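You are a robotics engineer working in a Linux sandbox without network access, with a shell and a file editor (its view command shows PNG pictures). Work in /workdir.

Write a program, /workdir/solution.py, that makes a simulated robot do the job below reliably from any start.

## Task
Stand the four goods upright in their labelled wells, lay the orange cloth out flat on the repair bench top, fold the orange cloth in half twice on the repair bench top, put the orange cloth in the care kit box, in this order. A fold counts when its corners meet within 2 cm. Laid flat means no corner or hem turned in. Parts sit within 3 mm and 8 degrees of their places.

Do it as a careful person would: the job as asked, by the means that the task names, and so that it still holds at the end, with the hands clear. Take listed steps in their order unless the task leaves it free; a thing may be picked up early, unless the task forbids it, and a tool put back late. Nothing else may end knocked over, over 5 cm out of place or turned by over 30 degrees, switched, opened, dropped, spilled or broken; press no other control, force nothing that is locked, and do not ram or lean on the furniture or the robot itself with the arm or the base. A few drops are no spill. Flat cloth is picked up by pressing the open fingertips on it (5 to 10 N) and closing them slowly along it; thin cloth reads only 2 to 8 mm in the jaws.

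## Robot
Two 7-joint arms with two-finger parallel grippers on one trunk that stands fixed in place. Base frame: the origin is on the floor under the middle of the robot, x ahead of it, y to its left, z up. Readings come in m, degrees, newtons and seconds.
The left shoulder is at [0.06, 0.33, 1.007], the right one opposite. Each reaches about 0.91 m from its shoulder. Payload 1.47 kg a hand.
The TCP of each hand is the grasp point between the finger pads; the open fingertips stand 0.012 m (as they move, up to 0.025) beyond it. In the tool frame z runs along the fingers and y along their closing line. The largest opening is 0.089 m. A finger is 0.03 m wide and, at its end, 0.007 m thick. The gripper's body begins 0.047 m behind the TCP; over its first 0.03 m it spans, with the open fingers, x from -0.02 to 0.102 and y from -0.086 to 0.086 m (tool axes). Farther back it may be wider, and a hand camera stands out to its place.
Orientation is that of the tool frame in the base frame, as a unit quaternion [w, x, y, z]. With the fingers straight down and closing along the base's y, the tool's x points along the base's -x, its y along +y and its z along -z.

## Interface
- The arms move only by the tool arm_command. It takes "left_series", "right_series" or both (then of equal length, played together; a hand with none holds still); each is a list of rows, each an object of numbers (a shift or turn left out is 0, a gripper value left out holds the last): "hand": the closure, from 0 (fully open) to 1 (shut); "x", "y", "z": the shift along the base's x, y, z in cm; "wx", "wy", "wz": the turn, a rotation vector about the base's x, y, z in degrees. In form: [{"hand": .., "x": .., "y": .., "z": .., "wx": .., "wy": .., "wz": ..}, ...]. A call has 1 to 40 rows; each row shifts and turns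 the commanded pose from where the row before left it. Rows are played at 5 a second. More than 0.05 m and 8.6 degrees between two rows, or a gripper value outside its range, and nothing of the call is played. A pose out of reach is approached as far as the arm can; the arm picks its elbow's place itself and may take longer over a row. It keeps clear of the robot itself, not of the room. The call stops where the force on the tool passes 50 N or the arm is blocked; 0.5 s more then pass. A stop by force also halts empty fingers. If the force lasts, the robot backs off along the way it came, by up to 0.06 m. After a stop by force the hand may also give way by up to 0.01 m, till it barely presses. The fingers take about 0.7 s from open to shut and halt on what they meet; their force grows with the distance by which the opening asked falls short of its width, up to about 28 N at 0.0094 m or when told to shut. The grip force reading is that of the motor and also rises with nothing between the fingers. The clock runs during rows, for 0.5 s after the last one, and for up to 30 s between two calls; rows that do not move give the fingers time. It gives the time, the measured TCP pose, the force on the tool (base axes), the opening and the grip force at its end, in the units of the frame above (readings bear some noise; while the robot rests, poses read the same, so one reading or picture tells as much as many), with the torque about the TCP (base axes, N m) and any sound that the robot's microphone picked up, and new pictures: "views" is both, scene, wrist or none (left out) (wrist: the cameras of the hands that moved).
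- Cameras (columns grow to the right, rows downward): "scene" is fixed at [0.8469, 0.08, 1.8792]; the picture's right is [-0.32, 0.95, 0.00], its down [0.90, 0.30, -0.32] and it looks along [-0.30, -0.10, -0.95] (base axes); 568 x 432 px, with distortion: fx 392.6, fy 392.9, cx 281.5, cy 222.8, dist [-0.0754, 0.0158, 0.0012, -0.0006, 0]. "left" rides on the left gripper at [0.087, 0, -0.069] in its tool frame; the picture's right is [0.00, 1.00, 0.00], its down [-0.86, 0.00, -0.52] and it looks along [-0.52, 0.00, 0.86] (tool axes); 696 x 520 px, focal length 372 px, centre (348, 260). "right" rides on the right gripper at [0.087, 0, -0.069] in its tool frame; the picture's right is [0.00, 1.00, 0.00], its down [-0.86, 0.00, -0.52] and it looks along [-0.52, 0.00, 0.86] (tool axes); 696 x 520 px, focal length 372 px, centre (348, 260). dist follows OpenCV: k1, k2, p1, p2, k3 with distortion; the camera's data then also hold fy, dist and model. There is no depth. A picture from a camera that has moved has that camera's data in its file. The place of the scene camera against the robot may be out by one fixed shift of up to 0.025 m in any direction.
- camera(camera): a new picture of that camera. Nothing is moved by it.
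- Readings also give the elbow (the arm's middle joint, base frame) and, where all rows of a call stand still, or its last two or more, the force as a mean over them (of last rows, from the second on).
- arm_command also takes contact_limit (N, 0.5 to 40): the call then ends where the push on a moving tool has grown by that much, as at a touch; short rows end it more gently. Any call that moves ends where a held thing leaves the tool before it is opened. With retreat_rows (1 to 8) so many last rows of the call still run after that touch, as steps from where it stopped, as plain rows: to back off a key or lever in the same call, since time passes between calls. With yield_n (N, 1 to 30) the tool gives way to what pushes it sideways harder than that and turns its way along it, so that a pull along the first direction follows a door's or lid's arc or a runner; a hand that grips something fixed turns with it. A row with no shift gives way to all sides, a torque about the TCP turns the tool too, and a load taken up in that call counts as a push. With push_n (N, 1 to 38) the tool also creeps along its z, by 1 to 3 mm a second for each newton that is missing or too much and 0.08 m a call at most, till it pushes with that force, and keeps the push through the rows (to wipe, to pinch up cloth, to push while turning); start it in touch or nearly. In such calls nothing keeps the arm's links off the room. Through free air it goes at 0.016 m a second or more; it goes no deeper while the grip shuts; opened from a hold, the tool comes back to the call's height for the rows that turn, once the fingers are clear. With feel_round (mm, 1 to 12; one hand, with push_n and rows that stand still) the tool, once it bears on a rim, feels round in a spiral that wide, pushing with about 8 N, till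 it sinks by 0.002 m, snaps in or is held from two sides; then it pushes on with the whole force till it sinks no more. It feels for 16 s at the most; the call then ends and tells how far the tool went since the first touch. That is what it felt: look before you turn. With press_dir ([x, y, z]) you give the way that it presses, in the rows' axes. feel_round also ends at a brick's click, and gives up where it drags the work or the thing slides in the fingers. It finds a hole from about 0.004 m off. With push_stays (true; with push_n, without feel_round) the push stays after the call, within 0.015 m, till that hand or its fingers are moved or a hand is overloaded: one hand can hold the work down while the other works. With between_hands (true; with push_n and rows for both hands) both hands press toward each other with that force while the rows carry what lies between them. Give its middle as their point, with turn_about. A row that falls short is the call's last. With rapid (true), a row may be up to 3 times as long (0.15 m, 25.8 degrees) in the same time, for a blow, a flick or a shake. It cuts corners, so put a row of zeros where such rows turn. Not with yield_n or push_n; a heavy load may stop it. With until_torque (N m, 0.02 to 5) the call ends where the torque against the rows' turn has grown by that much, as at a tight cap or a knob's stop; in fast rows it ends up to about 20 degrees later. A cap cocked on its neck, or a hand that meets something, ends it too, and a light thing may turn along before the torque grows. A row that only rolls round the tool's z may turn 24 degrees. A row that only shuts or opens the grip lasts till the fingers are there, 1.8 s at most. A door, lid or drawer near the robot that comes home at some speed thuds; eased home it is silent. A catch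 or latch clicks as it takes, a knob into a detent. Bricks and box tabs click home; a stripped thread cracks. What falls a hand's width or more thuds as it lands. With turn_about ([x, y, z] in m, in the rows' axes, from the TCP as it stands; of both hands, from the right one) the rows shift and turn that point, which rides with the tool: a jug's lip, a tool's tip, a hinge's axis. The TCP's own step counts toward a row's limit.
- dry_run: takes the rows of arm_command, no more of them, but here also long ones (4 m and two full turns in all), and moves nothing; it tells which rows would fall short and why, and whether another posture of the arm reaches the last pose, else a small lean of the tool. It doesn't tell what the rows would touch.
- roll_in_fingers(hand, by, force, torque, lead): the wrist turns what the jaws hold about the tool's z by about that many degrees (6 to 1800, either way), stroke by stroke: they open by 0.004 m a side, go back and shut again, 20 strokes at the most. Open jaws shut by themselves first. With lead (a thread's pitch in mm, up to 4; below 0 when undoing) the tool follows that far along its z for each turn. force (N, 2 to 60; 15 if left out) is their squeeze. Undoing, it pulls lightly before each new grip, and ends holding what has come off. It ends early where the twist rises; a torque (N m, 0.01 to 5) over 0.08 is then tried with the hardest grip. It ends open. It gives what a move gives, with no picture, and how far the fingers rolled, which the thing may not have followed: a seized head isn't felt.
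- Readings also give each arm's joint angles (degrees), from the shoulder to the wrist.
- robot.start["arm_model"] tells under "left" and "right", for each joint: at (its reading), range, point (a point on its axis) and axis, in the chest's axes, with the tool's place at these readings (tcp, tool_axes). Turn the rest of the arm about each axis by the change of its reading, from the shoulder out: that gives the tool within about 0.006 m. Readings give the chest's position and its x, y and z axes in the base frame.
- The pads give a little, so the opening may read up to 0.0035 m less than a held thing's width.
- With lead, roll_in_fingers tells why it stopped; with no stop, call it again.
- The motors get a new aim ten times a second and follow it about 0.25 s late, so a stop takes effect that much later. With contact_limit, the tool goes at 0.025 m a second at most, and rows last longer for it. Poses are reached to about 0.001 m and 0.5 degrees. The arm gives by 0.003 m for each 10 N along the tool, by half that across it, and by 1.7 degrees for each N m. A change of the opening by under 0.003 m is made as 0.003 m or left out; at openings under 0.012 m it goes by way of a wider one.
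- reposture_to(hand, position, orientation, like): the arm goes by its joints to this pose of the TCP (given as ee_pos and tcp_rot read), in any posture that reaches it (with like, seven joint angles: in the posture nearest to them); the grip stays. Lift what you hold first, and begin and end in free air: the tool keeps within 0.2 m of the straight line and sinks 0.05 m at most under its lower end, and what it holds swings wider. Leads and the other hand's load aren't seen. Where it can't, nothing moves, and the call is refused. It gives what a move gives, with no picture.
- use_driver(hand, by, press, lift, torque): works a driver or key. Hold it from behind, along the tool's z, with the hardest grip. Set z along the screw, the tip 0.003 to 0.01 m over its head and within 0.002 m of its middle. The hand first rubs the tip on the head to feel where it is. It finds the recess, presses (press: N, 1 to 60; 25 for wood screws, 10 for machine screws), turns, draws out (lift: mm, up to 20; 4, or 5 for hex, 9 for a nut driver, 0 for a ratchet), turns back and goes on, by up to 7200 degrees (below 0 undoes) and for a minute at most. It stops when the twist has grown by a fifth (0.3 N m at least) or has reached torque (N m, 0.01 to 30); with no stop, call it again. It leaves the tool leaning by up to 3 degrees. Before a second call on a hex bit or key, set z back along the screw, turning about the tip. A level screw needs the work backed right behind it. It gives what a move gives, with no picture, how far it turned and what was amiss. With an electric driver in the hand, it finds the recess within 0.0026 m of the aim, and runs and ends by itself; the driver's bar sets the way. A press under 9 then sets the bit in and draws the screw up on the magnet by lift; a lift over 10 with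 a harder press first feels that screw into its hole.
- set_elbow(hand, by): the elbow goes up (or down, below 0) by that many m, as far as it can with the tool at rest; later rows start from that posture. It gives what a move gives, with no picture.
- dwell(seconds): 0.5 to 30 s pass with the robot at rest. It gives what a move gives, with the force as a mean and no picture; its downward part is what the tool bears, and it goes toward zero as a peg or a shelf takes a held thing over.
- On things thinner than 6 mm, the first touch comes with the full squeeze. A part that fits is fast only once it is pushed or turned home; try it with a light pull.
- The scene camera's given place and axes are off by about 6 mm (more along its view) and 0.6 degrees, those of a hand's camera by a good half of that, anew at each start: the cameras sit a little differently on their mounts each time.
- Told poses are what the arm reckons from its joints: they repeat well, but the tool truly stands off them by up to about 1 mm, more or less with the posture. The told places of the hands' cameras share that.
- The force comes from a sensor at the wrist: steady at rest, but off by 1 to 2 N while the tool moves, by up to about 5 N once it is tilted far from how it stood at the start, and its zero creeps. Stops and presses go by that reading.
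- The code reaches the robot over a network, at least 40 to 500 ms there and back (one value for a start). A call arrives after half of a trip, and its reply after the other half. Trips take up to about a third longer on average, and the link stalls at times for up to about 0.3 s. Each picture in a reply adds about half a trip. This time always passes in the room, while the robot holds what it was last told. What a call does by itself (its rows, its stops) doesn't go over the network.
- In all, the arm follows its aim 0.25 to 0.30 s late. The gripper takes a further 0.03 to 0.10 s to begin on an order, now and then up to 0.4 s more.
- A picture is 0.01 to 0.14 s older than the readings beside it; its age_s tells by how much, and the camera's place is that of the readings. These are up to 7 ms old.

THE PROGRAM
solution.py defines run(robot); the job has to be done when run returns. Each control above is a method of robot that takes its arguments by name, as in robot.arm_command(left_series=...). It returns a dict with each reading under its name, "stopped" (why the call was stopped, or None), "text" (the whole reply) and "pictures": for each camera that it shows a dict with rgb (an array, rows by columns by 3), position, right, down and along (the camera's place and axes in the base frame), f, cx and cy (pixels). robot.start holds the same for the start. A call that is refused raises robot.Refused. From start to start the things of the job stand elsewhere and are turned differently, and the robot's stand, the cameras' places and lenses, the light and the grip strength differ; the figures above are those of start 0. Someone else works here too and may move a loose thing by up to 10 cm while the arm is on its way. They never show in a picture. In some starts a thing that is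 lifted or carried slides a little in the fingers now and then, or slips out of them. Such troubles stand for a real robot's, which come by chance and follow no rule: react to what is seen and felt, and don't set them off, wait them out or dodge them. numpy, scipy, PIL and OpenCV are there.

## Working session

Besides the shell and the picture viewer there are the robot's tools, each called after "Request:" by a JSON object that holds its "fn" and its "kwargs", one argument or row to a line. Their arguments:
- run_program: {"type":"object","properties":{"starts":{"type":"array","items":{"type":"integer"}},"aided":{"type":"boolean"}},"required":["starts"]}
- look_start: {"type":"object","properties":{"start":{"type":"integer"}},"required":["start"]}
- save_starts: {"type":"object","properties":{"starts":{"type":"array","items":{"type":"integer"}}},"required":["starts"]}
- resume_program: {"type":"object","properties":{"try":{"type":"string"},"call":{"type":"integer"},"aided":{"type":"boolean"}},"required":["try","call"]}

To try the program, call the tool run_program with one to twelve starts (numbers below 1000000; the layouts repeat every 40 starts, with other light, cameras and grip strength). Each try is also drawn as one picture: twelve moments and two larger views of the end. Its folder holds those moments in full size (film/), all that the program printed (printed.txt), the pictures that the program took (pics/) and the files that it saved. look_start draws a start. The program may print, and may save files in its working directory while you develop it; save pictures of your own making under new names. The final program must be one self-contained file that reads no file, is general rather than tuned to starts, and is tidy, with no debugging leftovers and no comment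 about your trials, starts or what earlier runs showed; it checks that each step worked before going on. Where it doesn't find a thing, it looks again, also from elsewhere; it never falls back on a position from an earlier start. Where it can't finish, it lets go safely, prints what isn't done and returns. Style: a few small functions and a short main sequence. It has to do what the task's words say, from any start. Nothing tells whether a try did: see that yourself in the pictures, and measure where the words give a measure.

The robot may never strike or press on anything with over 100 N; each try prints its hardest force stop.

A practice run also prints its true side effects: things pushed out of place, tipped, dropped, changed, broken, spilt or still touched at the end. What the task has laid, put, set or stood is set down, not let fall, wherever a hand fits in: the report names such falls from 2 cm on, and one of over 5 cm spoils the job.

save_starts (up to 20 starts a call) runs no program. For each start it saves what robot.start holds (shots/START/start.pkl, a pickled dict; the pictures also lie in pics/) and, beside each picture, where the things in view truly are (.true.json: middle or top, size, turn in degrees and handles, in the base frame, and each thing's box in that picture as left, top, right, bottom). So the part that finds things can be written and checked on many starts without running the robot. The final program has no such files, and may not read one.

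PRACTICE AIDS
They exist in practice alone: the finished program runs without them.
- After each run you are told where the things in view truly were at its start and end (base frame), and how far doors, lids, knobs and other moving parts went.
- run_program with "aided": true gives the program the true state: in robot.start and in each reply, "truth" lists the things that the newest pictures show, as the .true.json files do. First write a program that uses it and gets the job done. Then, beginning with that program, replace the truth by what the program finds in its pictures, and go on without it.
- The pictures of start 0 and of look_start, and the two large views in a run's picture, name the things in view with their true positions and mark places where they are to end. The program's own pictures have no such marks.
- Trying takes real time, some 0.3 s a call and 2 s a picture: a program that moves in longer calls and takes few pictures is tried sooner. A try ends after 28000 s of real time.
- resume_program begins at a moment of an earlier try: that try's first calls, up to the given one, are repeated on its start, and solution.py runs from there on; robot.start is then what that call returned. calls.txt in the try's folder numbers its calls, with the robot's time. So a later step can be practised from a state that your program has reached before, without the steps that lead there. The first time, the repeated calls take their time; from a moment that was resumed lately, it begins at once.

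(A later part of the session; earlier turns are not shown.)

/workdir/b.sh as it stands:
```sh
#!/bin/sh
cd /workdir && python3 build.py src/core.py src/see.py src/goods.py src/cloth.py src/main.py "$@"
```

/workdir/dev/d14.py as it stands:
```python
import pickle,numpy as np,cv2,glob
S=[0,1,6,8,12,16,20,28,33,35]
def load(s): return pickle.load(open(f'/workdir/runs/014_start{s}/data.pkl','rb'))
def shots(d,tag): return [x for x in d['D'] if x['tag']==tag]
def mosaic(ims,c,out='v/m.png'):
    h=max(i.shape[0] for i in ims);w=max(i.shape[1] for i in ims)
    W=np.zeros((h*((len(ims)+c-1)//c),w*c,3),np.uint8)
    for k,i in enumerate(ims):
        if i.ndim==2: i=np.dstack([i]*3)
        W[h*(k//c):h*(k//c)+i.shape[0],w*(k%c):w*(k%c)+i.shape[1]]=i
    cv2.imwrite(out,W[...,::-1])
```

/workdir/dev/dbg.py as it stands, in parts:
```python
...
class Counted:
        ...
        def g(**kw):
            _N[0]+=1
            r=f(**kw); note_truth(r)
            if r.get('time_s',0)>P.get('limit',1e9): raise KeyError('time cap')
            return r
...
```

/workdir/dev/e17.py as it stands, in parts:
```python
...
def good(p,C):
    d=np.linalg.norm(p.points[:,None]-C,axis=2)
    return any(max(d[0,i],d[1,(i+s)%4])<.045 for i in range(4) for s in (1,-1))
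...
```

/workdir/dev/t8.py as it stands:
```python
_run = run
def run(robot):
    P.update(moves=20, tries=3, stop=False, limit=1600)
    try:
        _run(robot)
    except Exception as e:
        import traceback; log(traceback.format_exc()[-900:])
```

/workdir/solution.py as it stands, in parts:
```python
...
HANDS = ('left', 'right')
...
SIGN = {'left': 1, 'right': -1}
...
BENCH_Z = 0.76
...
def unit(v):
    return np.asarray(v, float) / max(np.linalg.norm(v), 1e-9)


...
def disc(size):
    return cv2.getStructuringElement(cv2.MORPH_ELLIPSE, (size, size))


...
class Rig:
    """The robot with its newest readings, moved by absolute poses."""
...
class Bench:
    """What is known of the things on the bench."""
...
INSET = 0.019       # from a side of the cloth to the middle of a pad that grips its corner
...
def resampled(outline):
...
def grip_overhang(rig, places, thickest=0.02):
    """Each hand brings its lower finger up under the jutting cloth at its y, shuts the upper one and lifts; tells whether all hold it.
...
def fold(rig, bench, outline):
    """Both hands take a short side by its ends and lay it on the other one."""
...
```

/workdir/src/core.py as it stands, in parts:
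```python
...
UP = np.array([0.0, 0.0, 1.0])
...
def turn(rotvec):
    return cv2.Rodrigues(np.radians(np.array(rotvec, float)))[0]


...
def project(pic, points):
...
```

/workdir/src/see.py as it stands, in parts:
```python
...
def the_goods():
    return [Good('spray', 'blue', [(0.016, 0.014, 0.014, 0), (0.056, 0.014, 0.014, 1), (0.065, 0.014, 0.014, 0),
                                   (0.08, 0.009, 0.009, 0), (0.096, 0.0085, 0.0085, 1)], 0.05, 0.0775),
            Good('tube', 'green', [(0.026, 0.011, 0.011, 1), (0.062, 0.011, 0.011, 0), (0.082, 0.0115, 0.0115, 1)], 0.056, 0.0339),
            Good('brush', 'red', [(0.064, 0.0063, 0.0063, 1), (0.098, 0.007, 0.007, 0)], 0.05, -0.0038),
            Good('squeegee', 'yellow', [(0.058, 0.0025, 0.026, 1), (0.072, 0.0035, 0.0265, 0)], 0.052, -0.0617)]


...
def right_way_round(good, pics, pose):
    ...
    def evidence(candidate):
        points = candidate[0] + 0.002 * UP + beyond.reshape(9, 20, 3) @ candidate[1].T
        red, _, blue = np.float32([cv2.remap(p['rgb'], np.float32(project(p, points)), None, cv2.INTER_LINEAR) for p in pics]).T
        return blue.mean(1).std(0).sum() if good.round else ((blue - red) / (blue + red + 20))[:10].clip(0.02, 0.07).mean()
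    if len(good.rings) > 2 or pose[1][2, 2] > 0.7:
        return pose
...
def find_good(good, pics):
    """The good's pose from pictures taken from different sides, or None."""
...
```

```bash
cd /workdir && cat dev/r2.py; cat dev/params.txt; for d in runs/043_start*; do echo $d $(grep -m1 -n "MOVE fold" $d/log.txt | cut -c1-60); done; cat dev/dbg.py | head -120
```

```text
import os, re, glob
def run(robot):
    rig, bench = Rig(Counted(robot)), Bench()
    start=os.getcwd().split('_start')[-1].split('_')[0]
    src=[f for f in sorted(glob.glob('/workdir/runs/*_start%s/log.txt'%start)) if 'mount' in open(f).read()][-1]
    text=open(src).read()
    for h in HANDS: rig.mount[h]=np.array(eval(re.search(r'mount %s (\[.*?\])'%h,text).group(1)))
    bench.box=np.array(eval(re.findall(r'\] box (\[.*?\])',text)[-1]))
    for g in bench.goods: g.pose=bench.seat(g)
    m=re.search(r'\] stand (\[.*?\])',text)
    low, high = (eval(m.group(1))[1] + 0.205 if m else -9), bench.box[1] - BOX[1] - 0.22
    bench.lane = np.clip(0, low, high) if low < high else (low + high) / 2
    P.update(eval(open('/workdir/dev/params.txt').read()))
    c=truth(rig,'cloth')
    bench.folds=P.get('folds')
    try:
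        persist(fold_and_pack_cloth, 1, rig, bench)
    except Exception as e:
        import traceback; log(traceback.format_exc()[-700:])
dict(moves=4,folds=0)
runs/043_start109 91:[c211 t570 r1368] MOVE fold
runs/043_start110 103:[c251 t658 r1515] MOVE fold
runs/043_start111 80:[c182 t457 r976] MOVE fold
runs/043_start112 86:[c188 t507 r1113] MOVE fold
runs/043_start113 82:[c189 t474 r1061] MOVE fold
runs/043_start114 126:[c300 t816 r1548] MOVE fold
runs/043_start115 93:[c239 t641 r1450] MOVE fold
runs/043_start116 99:[c241 t639 r1477] MOVE fold
runs/043_start117 87:[c197 t534 r1172] MOVE fold
runs/043_start118 98:[c222 t593 r1304] MOVE fold
runs/043_start119
runs/043_start120 120:[c271 t778 r1746] MOVE fold
import time as _time, json as _json
_T0=_time.time(); _N=[0]; _RIG=[None]
def _fmt(a):
    if isinstance(a,(np.ndarray,list,tuple)):
        try: return str(np.round(np.array(a,float),4).tolist())
        except Exception: return str(a)
    if isinstance(a,(float,np.floating)): return '%.4f'%a
    return str(a)
def log(*a):
    t=_RIG[0].last.get('time_s',0) if _RIG[0] else 0
    with open('log.txt','a') as f: f.write('[c%d t%.0f r%.0f] '%(_N[0],t,_time.time()-_T0)+' '.join(_fmt(x) for x in a)+'\n')
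def truth(rig,name):
    for t in rig.last.get('truth') or []:
        if name in t['name']: return t
    return {}
def trace(rig,series,options):
    r=rig.last; _RIG[0]=rig
    with open('trace.txt','a') as f:
        f.write('c%d t%.1f n%d %s '%(_N[0],r['time_s'],max(map(len,series.values())),options)+' '.join('%s %s o%s F%s q%s'%(h[0],r[h+'_ee_pos'],r[h+'_opening'],r[h+'_ft_force'],[int(v) for v in r[h+'_joint angles']]) for h in series)+' '+str(truth(rig,'cloth').get('own_corners',''))+'\n')
    if r['stopped'] and 'as was asked' not in r['stopped']: log('STOP',r['stopped'][:100])
    for k in r:
        if 'reach' in k or 'sound' in k or 'short' in k or 'heard' in k: log('NOTE',k,r[k])
class Counted:
    def __init__(s,r):
        s._r=r; s.start=dict(r.start); s.Refused=r.Refused; note_truth(r.start)
        if 'arm_model' not in s.start:
            import pickle; s.start['arm_model']=pickle.load(open('/workdir/shots/0/start.pkl','rb'))['arm_model']
    def __getattr__(s,k):
        f=getattr(s._r,k)
        def g(**kw):
            _N[0]+=1
            r=f(**kw); note_truth(r)
            if r.get('time_s',0)>P.get('limit',1e9): raise KeyError('time cap')
            return r
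        return g
def snap(tag,plan,marks=(),lines=(),rig=None,outline=None):
    o=np.ascontiguousarray(plan.rgb.copy())
    px=lambda q:tuple(int(round(v)) for v in ((np.array(q[:2])-plan.low)/plan.step)[::-1])
    for l in lines: cv2.polylines(o,[np.array([px(q) for q in l])],False,(255,255,255),1)
    for q in marks: cv2.drawMarker(o,px(q),(0,255,0),cv2.MARKER_CROSS,10,1)
    if rig is not None:
        c=truth(rig,'cloth')
        for k,q in enumerate(c.get('own_corners',[])):
            cv2.circle(o,px(q),3,(0,255,255),1);cv2.putText(o,str(k),px(q),0,0.5,(0,255,255))
        if c: log(tag,'true',mm(c['own_corners']),'open',c['lies_open'],'top',c['top_z'])
        _pickle.dump(dict(outline=outline,truth=c,low=plan.low,rgb=cv2.imencode('.png',plan.rgb)[1]),open('o_%03d.pkl'%_N[0],'wb'))
    if o.shape[1]>600: o=o[10:450,130:570]
    cv2.imwrite('o_%03d_%s.png'%(_N[0],tag),o[...,::-1])
import pickle as _pickle
_TR={}
def note_truth(r):
    for t in r.get('truth') or []:
        if 'centre' in t: _TR[t['name']]=dict(t,call=_N[0])
def tr(name):
    return next((t for n,t in _TR.items() if name in n),None)
def keep(rig,hand,pics):
    if _TR: _pickle.dump(dict(pics=pics,truth=dict(_TR),hand=hand),open('look_%03d.pkl'%_N[0],'wb'))
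def log_good(rig,good,tag,pose=None):
    pose=pose or good.pose; t=tr(good.name); s='%s %s %.2f'%(tag,good.name,getattr(good,'score',0))
    mm=lambda v:str([round(float(1000*x),1) for x in v])
    if pose is not None:
        mid=pose[0]+pose[1][:,2]*good.length/2
        s+=' tilt %d'%np.degrees(np.arccos(min(1,pose[1][2,2])))
        s+=(' err '+mm(mid-t['centre'])) if t else ' at '+mm(mid)
        if t and not good.round: s+=' yawerr %.1f'%wrap(bearing(pose[1][:,1])-t['yaw'],180)
    if t:
        s+=' true %s tilt %d%s'%(t['centre'],t['tilt'],'' if t['call']==_N[0] else ' OLD')
        b=tr('care kit')
        if b and tag in('over well','touch','felt','released'):
            d=np.array(t['centre'])-above(in_box(np.r_[b['centre'][:2],b['yaw']+90],good.well),FLOOR+good.length/2)
            if abs(d[:2]).max()<0.03: s+=' WELL '+mm(d)
    if 'sees' not in tag: s+=' o %.4f %.4f F %s'%(rig.opening('left'),rig.opening('right'),rig.force('left'))
    log(s)
_DROP=set()
def fumble(rig,hand,good):
    # practice only: puts the good down tipped over, to exercise the recovery
    if good.name in _DROP and hand=='left':
        _DROP.discard(good.name)
        b=_BENCH[0]; sp=free_spots(rig,b,good); s=sp[int(rig.last['time_s']*10)%len(sp)]
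        if int(rig.last['time_s']*10)%3==0: s=in_box(b.box,(-0.035,0))
        carry(rig,hand,rig.reaching(hand,above(s,0.1),*yaw_and_lean(turn([15,-10,0])@rig.pose(hand)[1])),b.obstacles(good))
        rig.grip([hand],OPEN,3); good.pose=None
        raise Trouble('practice drop')
_BENCH=[None]
def mm(a):
    a=np.array(a,float).reshape(-1,3)-[0,0,BENCH_Z]
    return ' '.join('%d,%d,%d'%tuple(np.round(1000*p)) for p in a)
def log_cloth(rig,tag,hands):
    c=truth(rig,'cloth')
    if c: log(tag,mm(c['own_corners']),'| tips',mm([rig.tip(h) for h in hands]),'o',*[rig.opening(h) for h in hands])
P=dict(moves=10,stop=True,over=[0.0,-0.008],tries=1)
import os
START=int(os.getcwd().split('start')[-1].split('_')[0]) if 'start' in os.getcwd() else 0
```

```bash
cd /workdir && ./b.sh dev/t8.py && time python3 dev/e3.py 043 2>&1 | tail -25
```

```text
043_start113/look_024 squeegee 0.45 None 0 0
043_start115/look_027 squeegee 0.88 [-1.3  1.4  5.7] 0 0
043_start115/look_101 squeegee 0.90 [-0.2  0.5  5.4] 0 0
043_start117/look_024 spray 0.91 [ 0.8  0.4 -5. ] 0 0
043_start119/look_165 squeegee 0.76 [-16.3  -3.3   1.2] 90 90
043_start119/look_183 squeegee 0.75 [-8.2 -1.4  7.8] 90 0
043_start119/look_201 squeegee 0.75 [-7.2 -1.1  8.6] 90 0
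spray 54 [90.   0.7  0.7  2.4  0.5] [93.2  2.3  2.7  5.   0.9]
brush 48 [86.1  0.8  0.8  1.8  0.5] [92.5  2.4  2.4  4.3  0.7]
tube 67 [75.5  0.7  0.7  1.1  0.5] [93.7  2.2  3.3  4.5  0.9]
squeegee 52 [87.1  1.6  1.   3.   0.5] [95.9 16.3  3.3  8.6  0.9]
real	1m2.241s
user	1m25.478s
sys	0m6.016s
```

```bash
cd /workdir && cat dev/e3.py; grep -n "squeegee" runs/043_start119/log.txt | cut -c1-200 | head -40
```

```text
# offline perception test on look pickles: prints only outliers and a summary
import glob,pickle,sys,time
exec(open('src/core.py').read()); exec(open('src/see.py').read())
np.set_printoptions(precision=1,suppress=True,linewidth=200)
from collections import defaultdict
from multiprocessing import Pool
def one(f):
    cv2.setNumThreads(1)
    D=pickle.load(open(f,'rb')); n=int(f[-7:-4]); out=[]
    for g in the_goods():
        t=[t for k,t in D['truth'].items() if g.name in k][0]
        c=np.array(t['centre']); uv=[project(p,c) for p in D['pics']]
        if not all(abs(u[0]-348)<70 and 30<u[1]<330 for u in uv) or t['call']!=n: continue
        t0=time.time(); p=find_good(g,D['pics']); dt=time.time()-t0
        if p is None: out.append((f,g.name,g.score,None,t['tilt'],0,dt)); continue
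        e=1000*(p[0]+p[1][:,2]*g.length/2-c); out.append((f,g.name,g.score,e,t['tilt'],np.degrees(np.arccos(min(1,p[1][2,2]))),dt))
    return out
R=sum(Pool(2).map(one,sorted(sum([glob.glob(f'runs/{a}*/look_*.pkl') for a in sys.argv[1:]],[]))),[])
S=defaultdict(list)
for f,n,sc,e,tt,et,dt in R:
    if e is None or np.abs(e).max()>5 or abs(tt-et)>4 or sc<0.62: print(f[5:-4],n,'%.2f'%sc,e,tt,round(et))
    if e is not None: S[n].append([100*sc,*np.abs(e),dt])
for n in S: print(n,len(S[n]),np.mean(S[n],0),np.max(S[n],0))
9:[c19 t44 r68] r sees squeegee 0.89 tilt 0 err [-2.2, -0.4, 1.6] yawerr -0.0 true [0.57, -0.351, 0.802] tilt 0
38:[c97 t249 r402] r sees squeegee 0.91 tilt 0 err [-1.1, 0.8, 4.1] yawerr 2.0 true [0.57, -0.351, 0.802] tilt 0
39:[c97 t249 r402] MOVE squeegee right pick [0.5661, -0.3503, 0.8327] 2.0000 [14.9909, 0.5235] to [0.71, -0.15, 0.76] -36.4501 [12.0656, -8.9118]
43:[c113 t283 r451] r sees squeegee 0.93 tilt 90 err [-0.8, 2.2, 1.8] yawerr 0.0 true [0.726, -0.195, 0.763] tilt 90
44:[c117 t291 r465] r sees squeegee 0.96 tilt 90 err [-1.3, 1.8, 1.6] yawerr 0.0 true [0.726, -0.195, 0.763] tilt 90
45:[c117 t291 r465] MOVE squeegee right pick [0.7146, -0.1742, 0.7878] 118.0000 [14.0841, -26.4884] to [0.685, -0.1, 0.76] 25.4658 [54.1705, 25.7983]
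47:[c122 t312 r489] TROUBLE stand_goods the fingers missed the squeegee
49:[c134 t337 r529] r sees squeegee 0.96 tilt 90 err [0.4, 1.1, 1.1] yawerr 1.0 true [0.763, -0.198, 0.763] tilt 90
50:[c134 t337 r529] NUDGE squeegee right [-1.0, 0.0] 15.0000 [3.9303, 0.7433]
51:[c142 t358 r560] r sees squeegee 0.95 tilt 90 err [-0.5, 0.6, 1.7] yawerr 0.0 true [0.729, -0.197, 0.763] tilt 90
52:[c142 t358 r561] MOVE squeegee right pick [0.7194, -0.1769, 0.7878] 115.0000 [12.6785, -27.1892] to [0.685, -0.1, 0.76] 25.4658 [54.1705, 25.7983]
58:[c161 t408 r634] r sees squeegee 0.78 tilt 0 err [-6.2, -6.2, 22.0] yawerr -84.0 true [0.808, -0.136, 0.786] tilt 90
59:[c165 t416 r645] r sees squeegee 0.72 tilt 0 err [-8.9, -2.0, 20.0] yawerr -83.0 true [0.808, -0.136, 0.786] tilt 90
60:[c165 t416 r646] MOVE squeegee right pick [0.7945, -0.1389, 0.8319] 11.0000 [24.5407, 4.7702] to [0.61, -0.05, 0.76] 55.3520 [14.2133, 20.5665]
62:[c170 t433 r666] TROUBLE stand_goods the fingers missed the squeegee
64:[c183 t458 r704] r sees squeegee 0.73 tilt 0 err [-8.8, -1.8, 20.3] yawerr -1.0 true [0.808, -0.136, 0.786] tilt 90
65:[c183 t458 r704] MOVE squeegee right pick [0.7946, -0.1387, 0.8323] 10.0000 [24.6202, 4.3412] to [0.61, -0.05, 0.76] 55.3520 [14.2133, 20.5665]
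67:[c188 t475 r725] TROUBLE stand_goods the fingers missed the squeegee
69:[c201 t502 r762] r sees squeegee 0.72 tilt 0 err [-8.1, -2.2, 19.5] yawerr -2.0 true [0.808, -0.136, 0.786] tilt 90
70:[c201 t502 r762] MOVE squeegee right pick [0.7953, -0.1388, 0.8315] 8.0000 [24.7567, 3.4793] to [0.61, -0.05, 0.76] 55.3520 [14.2133, 20.5665]
72:[c206 t521 r785] TROUBLE stand_goods the fingers missed the squeegee
```

```bash
cd /workdir && cat > /tmp/a.py <<'E'
import pickle
exec(open('src/core.py').read()); exec(open('src/see.py').read())
np.set_printoptions(precision=3,suppress=True,linewidth=200)
ims=[]
for n in (161,165,183,201):
    D=pickle.load(open(f'runs/043_start119/look_{n}.pkl','rb')); g=the_goods()[3]
    t=[t for k,t in D['truth'].items() if g.name in k][0]
    pose=find_good(g,D['pics']); end=g.rings[0,-1,2]
    beyond = np.array(list(product([0], g.half[1] * np.linspace(-0.6, 0.6, 9), np.linspace(end + 0.003, g.length + 0.006, 20))))
    for a in range(0,360,90):
        axes=pose[1]@turn([a,0,0]); c=(pose[0]+end/2*(pose[1]-axes)[:,2],axes)
        pts=c[0]+0.002*UP+beyond.reshape(9,20,3)@c[1].T
        red,_,blue=np.float32([cv2.remap(p['rgb'], np.float32(project(p, pts)), None, cv2.INTER_LINEAR) for p in D['pics']]).T
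        print(n,a,axes[:,2],c[0],'err',1000*(c[0]+axes[:,2]*g.length/2-t['centre']),((blue-red)/(blue+red+20))[:10].clip(0.02,0.07).mean(),blue[:10].mean(),red[:10].mean())
    for p in D['pics']:
        u,v=project(p,t['centre']).astype(int); im=cv2.copyMakeBorder(p['rgb'],100,100,100,100,0)[v:v+200,u:u+200]; ims.append(im)
cv2.imwrite('v/m.png',np.vstack([np.hstack(ims[:4]),np.hstack(ims[4:])])[...,::-1])
E
python3 /tmp/a.py
```

```text
161 0 [ 0.982  0.191 -0.   ] [ 0.773 -0.143  0.788] err [ 0.073 -0.578  2.301] 0.04186552 9.544444 7.516667
161 90 [0. 0. 1.] [ 0.801 -0.138  0.759] err [-6.798 -1.913  9.301] 0.021411302 46.833332 88.91111
161 180 [-0.982 -0.191  0.   ] [ 0.83  -0.132  0.788] err [-13.669  -3.249   2.301] 0.029950317 58.105556 54.177776
161 270 [-0. -0. -1.] [ 0.801 -0.138  0.817] err [-6.798 -1.913 -4.699] 0.02053479 26.527779 87.155556
165 0 [-0.982 -0.191  0.   ] [ 0.827 -0.132  0.787] err [-16.276  -3.272   1.245] 0.024704706 45.761112 43.322224
165 90 [-0. -0. -1.] [ 0.799 -0.138  0.816] err [-9.405 -1.937 -5.755] 0.019999998 27.061111 104.56111
165 180 [ 0.982  0.191 -0.   ] [ 0.77  -0.143  0.787] err [-2.534 -0.601  1.245] 0.019999998 34.711113 138.62222
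165 270 [0. 0. 1.] [ 0.799 -0.138  0.758] err [-9.405 -1.937  8.245] 0.024098448 48.966667 49.77778
183 0 [0. 0. 1.] [ 0.8   -0.137  0.758] err [-8.184 -1.365  7.827] 0.024466535 50.216667 51.15
183 90 [-0.982 -0.191  0.   ] [ 0.828 -0.132  0.787] err [-15.055  -2.701   0.827] 0.023875125 44.97222 43.93889
183 180 [-0. -0. -1.] [ 0.8   -0.137  0.816] err [-8.184 -1.365 -6.173] 0.019999998 29.355556 107.611115
183 270 [ 0.982  0.191 -0.   ] [ 0.771 -0.143  0.787] err [-1.313 -0.029  0.827] 0.020356892 35.733334 132.16667
201 0 [0. 0. 1.] [ 0.801 -0.137  0.759] err [-7.17  -1.064  8.649] 0.025007214 50.366665 51.644444
201 90 [-0.985 -0.174  0.   ] [ 0.829 -0.132  0.788] err [-14.063  -2.279   1.649] 0.023086002 42.75 45.305557
201 180 [-0. -0. -1.] [ 0.801 -0.137  0.817] err [-7.17  -1.064 -5.351] 0.019999998 29.544445 108.772224
201 270 [ 0.985  0.174 -0.   ] [ 0.772 -0.142  0.788] err [-0.276  0.152  1.649] 0.021080643 35.155556 122.93889
```

View /workdir/v/m.png

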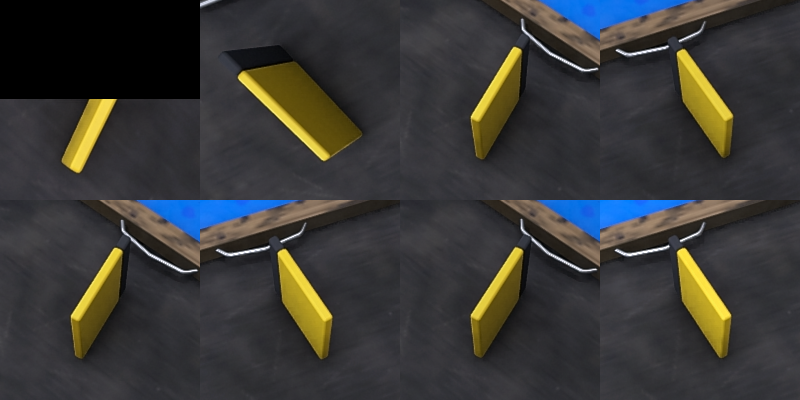

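```bash
cd /workdir && python3 - <<'E'
import sys; sys.path.insert(0,'dev')
s=open('src/see.py').read()
a="""        points = candidate[0] + 0.002 * UP + beyond.reshape(9, 20, 3) @ candidate[1].T
"""
b="""        points = candidate[0] + 0.002 * UP + beyond.reshape(9, 20, 3) @ candidate[1].T
        if not good.round and abs(pose[1][2, 1]) > 0.9:
            points[..., 2] = pose[0][2] + good.half[1]
"""
assert a in s
open('src/see.py','w').write(s.replace(a,b))
E
python3 dev/e3.py 043_start119 | head
```

```text
spray 3 [87.4  0.9  0.3  2.1  0.5] [89.4  1.3  0.3  2.3  0.5]
tube 3 [75.6  1.2  0.7  1.2  0.5] [90.4  1.4  1.3  2.3  0.5]
brush 2 [84.9  1.2  0.4  1.   0.4] [88.5  1.2  0.5  1.8  0.4]
squeegee 7 [86.1  1.1  0.7  1.7  0.5] [95.9  2.5  1.8  4.1  0.6]
```

```bash
cd /workdir && sed -i 's/limit=1600/limit=1400/' dev/t8.py && ./b.sh dev/t8.py && python3 -c "import ast;ast.parse(open('solution.py').read())" && python3 -m pyflakes solution.py 2>/dev/null | head; cp src/cloth.py dev/cloth_v11.py
```

```text
(no output)
```

```bash
cd /workdir && cat dev/off.py | head -60
```

```text
import sys,time; sys.path.insert(0,'dev')
from d14 import *
exec(open('src/core.py').read()); exec(open('src/see.py').read())
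np.set_printoptions(precision=1,suppress=True,linewidth=200)
def log(*a): pass
class FR:
    def __init__(s): s.mount={h:np.zeros(4) for h in HANDS}
    def pose(s,h): return s.x['pose'][h]
    def opening(s,h): return s.x['opening'][h]
    def pic(s,x): s.x=x; return remounted(dict(x['pic'],rgb=balanced(x['pic'])),s.mount[x['hand']])
```

```bash
cd /workdir && ls runs | tail -3 && mkdir -p /tmp/sm_start1 && cat > /tmp/smoke.py <<'E'
import os,pickle,glob
os.chdir('/tmp/sm_start1')
exec(open('/workdir/solution.py').read())
np.set_printoptions(precision=4,suppress=True,linewidth=200)
S=pickle.load(open('/workdir/shots/0/start.pkl','rb'))
class Fake:
    Refused=RuntimeError
    def __init__(s): s.start=dict(S); s.s=dict(S)
    def arm_command(s,left_series=None,right_series=None,**k):
        r=dict(s.s)
        for h,rows in (('left',left_series),('right',right_series)):
            if not rows: continue
            assert len(rows)<=40
            p=np.array(r[h+'_ee_pos']); w,x,y,z=r[h+'_tcp_rot']; R=Rot.from_quat([x,y,z,w])
            for row in rows:
                d=np.array([row.get(a,0) for a in 'xyz'])/100; t=[row.get(a,0) for a in ('wx','wy','wz')]
                assert np.linalg.norm(d)<=0.05 and np.linalg.norm(t)<=8.6
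                p=p+d; R=Rot.from_rotvec(t,degrees=True)*R
                if 'hand' in row: r[h+'_opening']=max(0.002,0.089*(1-row['hand']))
            x,y,z,w=R.as_quat(); r[h+'_ee_pos']=list(p); r[h+'_tcp_rot']=[w,x,y,z]
        r['stopped']=None; s.s=r; return r
    def camera(s,camera):
        w,x,y,z=s.s[camera+'_tcp_rot']; A=Rot.from_quat([x,y,z,w]).as_matrix()
        pic=dict(position=np.array(s.s[camera+'_ee_pos'])+A@[0.087,0,-0.069],right=A@[0,1,0],down=A@unit([-.86,0,-.52]),along=A@unit([-.52,0,.86]),f=372,cx=348,cy=260)
        im=np.full((520,696,3),60,np.uint8)
        g=np.array(list(product(np.arange(Q[0,0]+.15,Q[2,0]+1e-6,.0005),np.arange(Q[1,1],Q[0,1]+1e-6,.0005))))+SH
        uv=project(pic,np.insert(g,2,BENCH_Z+.003,1)).round().astype(int); ok=(uv>=0).all(1)&(uv<[696,520]).all(1)
        m=np.zeros((520,696),np.uint8); m[uv[ok,1],uv[ok,0]]=1; im[cv2.morphologyEx(m,cv2.MORPH_CLOSE,disc(5))>0]=(230,120,40)
        return {'pictures':{camera:dict(pic,rgb=im)}}
for folds,w in ((0,.29),(1,.148)):
    rig,bench=Rig(Fake()),Bench(); bench.folds=folds
    Q=np.array([[.452,w/2],[.452,-w/2],[.742,-w/2],[.742,w/2]])-[0,.04]; SH=np.array([-.004,.006])
    O=resampled(np.concatenate([np.linspace(Q[i],Q[(i+1)%4],200) for i in range(4)]))
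    def take_side(rig,bench,outline,y):
        grip_overhang(rig,{h:c[1]-INSET*SIGN[h] for h,c in zip(HANDS,Q)}); return Q.copy()
    def look_at_cloth(rig,bench): return O
    _l=lay_edge
    def lay_edge(rig,ends,*a): print('ends',ends.ravel()); return False
    fold(rig,bench,O); lay_edge=_l
print([l for l in open('log.txt') if 'drift' in l][-2:])
E
python3 /tmp/smoke.py
```

```text
043_start118
043_start119
043_start120Traceback (most recent call last):
  File "/tmp/smoke.py", line 39, in <module>
    fold(rig,bench,O); lay_edge=_l
    ~~~~^^^^^^^^^^^^^
  File "<string>", line 1483, in fold
  File "/tmp/smoke.py", line 35, in take_side
    grip_overhang(rig,{h:c[1]-INSET*SIGN[h] for h,c in zip(HANDS,Q)}); return Q.copy()
    ~~~~~~~~~~~~~^^^^^^^^^^^^^^^^^^^^^^^^^^^^^^^^^^^^^^^^^^^^^^^^^^^^
  File "<string>", line 1233, in grip_overhang
  File "<string>", line 288, in park
  File "<string>", line 295, in untwist
AttributeError: 'Fake' object has no attribute 'reposture_to'
```

```bash
cd /workdir && sed -i 's/^    def camera(s,camera):/    def reposture_to(s,**k): return s.s\n    def camera(s,camera):/' /tmp/smoke.py && python3 /tmp/smoke.py
```

```text
ends [ 0.712   0.0916  0.712  -0.1596]
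ends [ 0.706   0.0196  0.706  -0.0896]
['[c0 t0 r0] drift [[-0.005, 0.006], [-0.005, 0.006]]\n', '[c0 t0 r0] drift [[-0.005, 0.006], [-0.005, 0.006]]\n']
```

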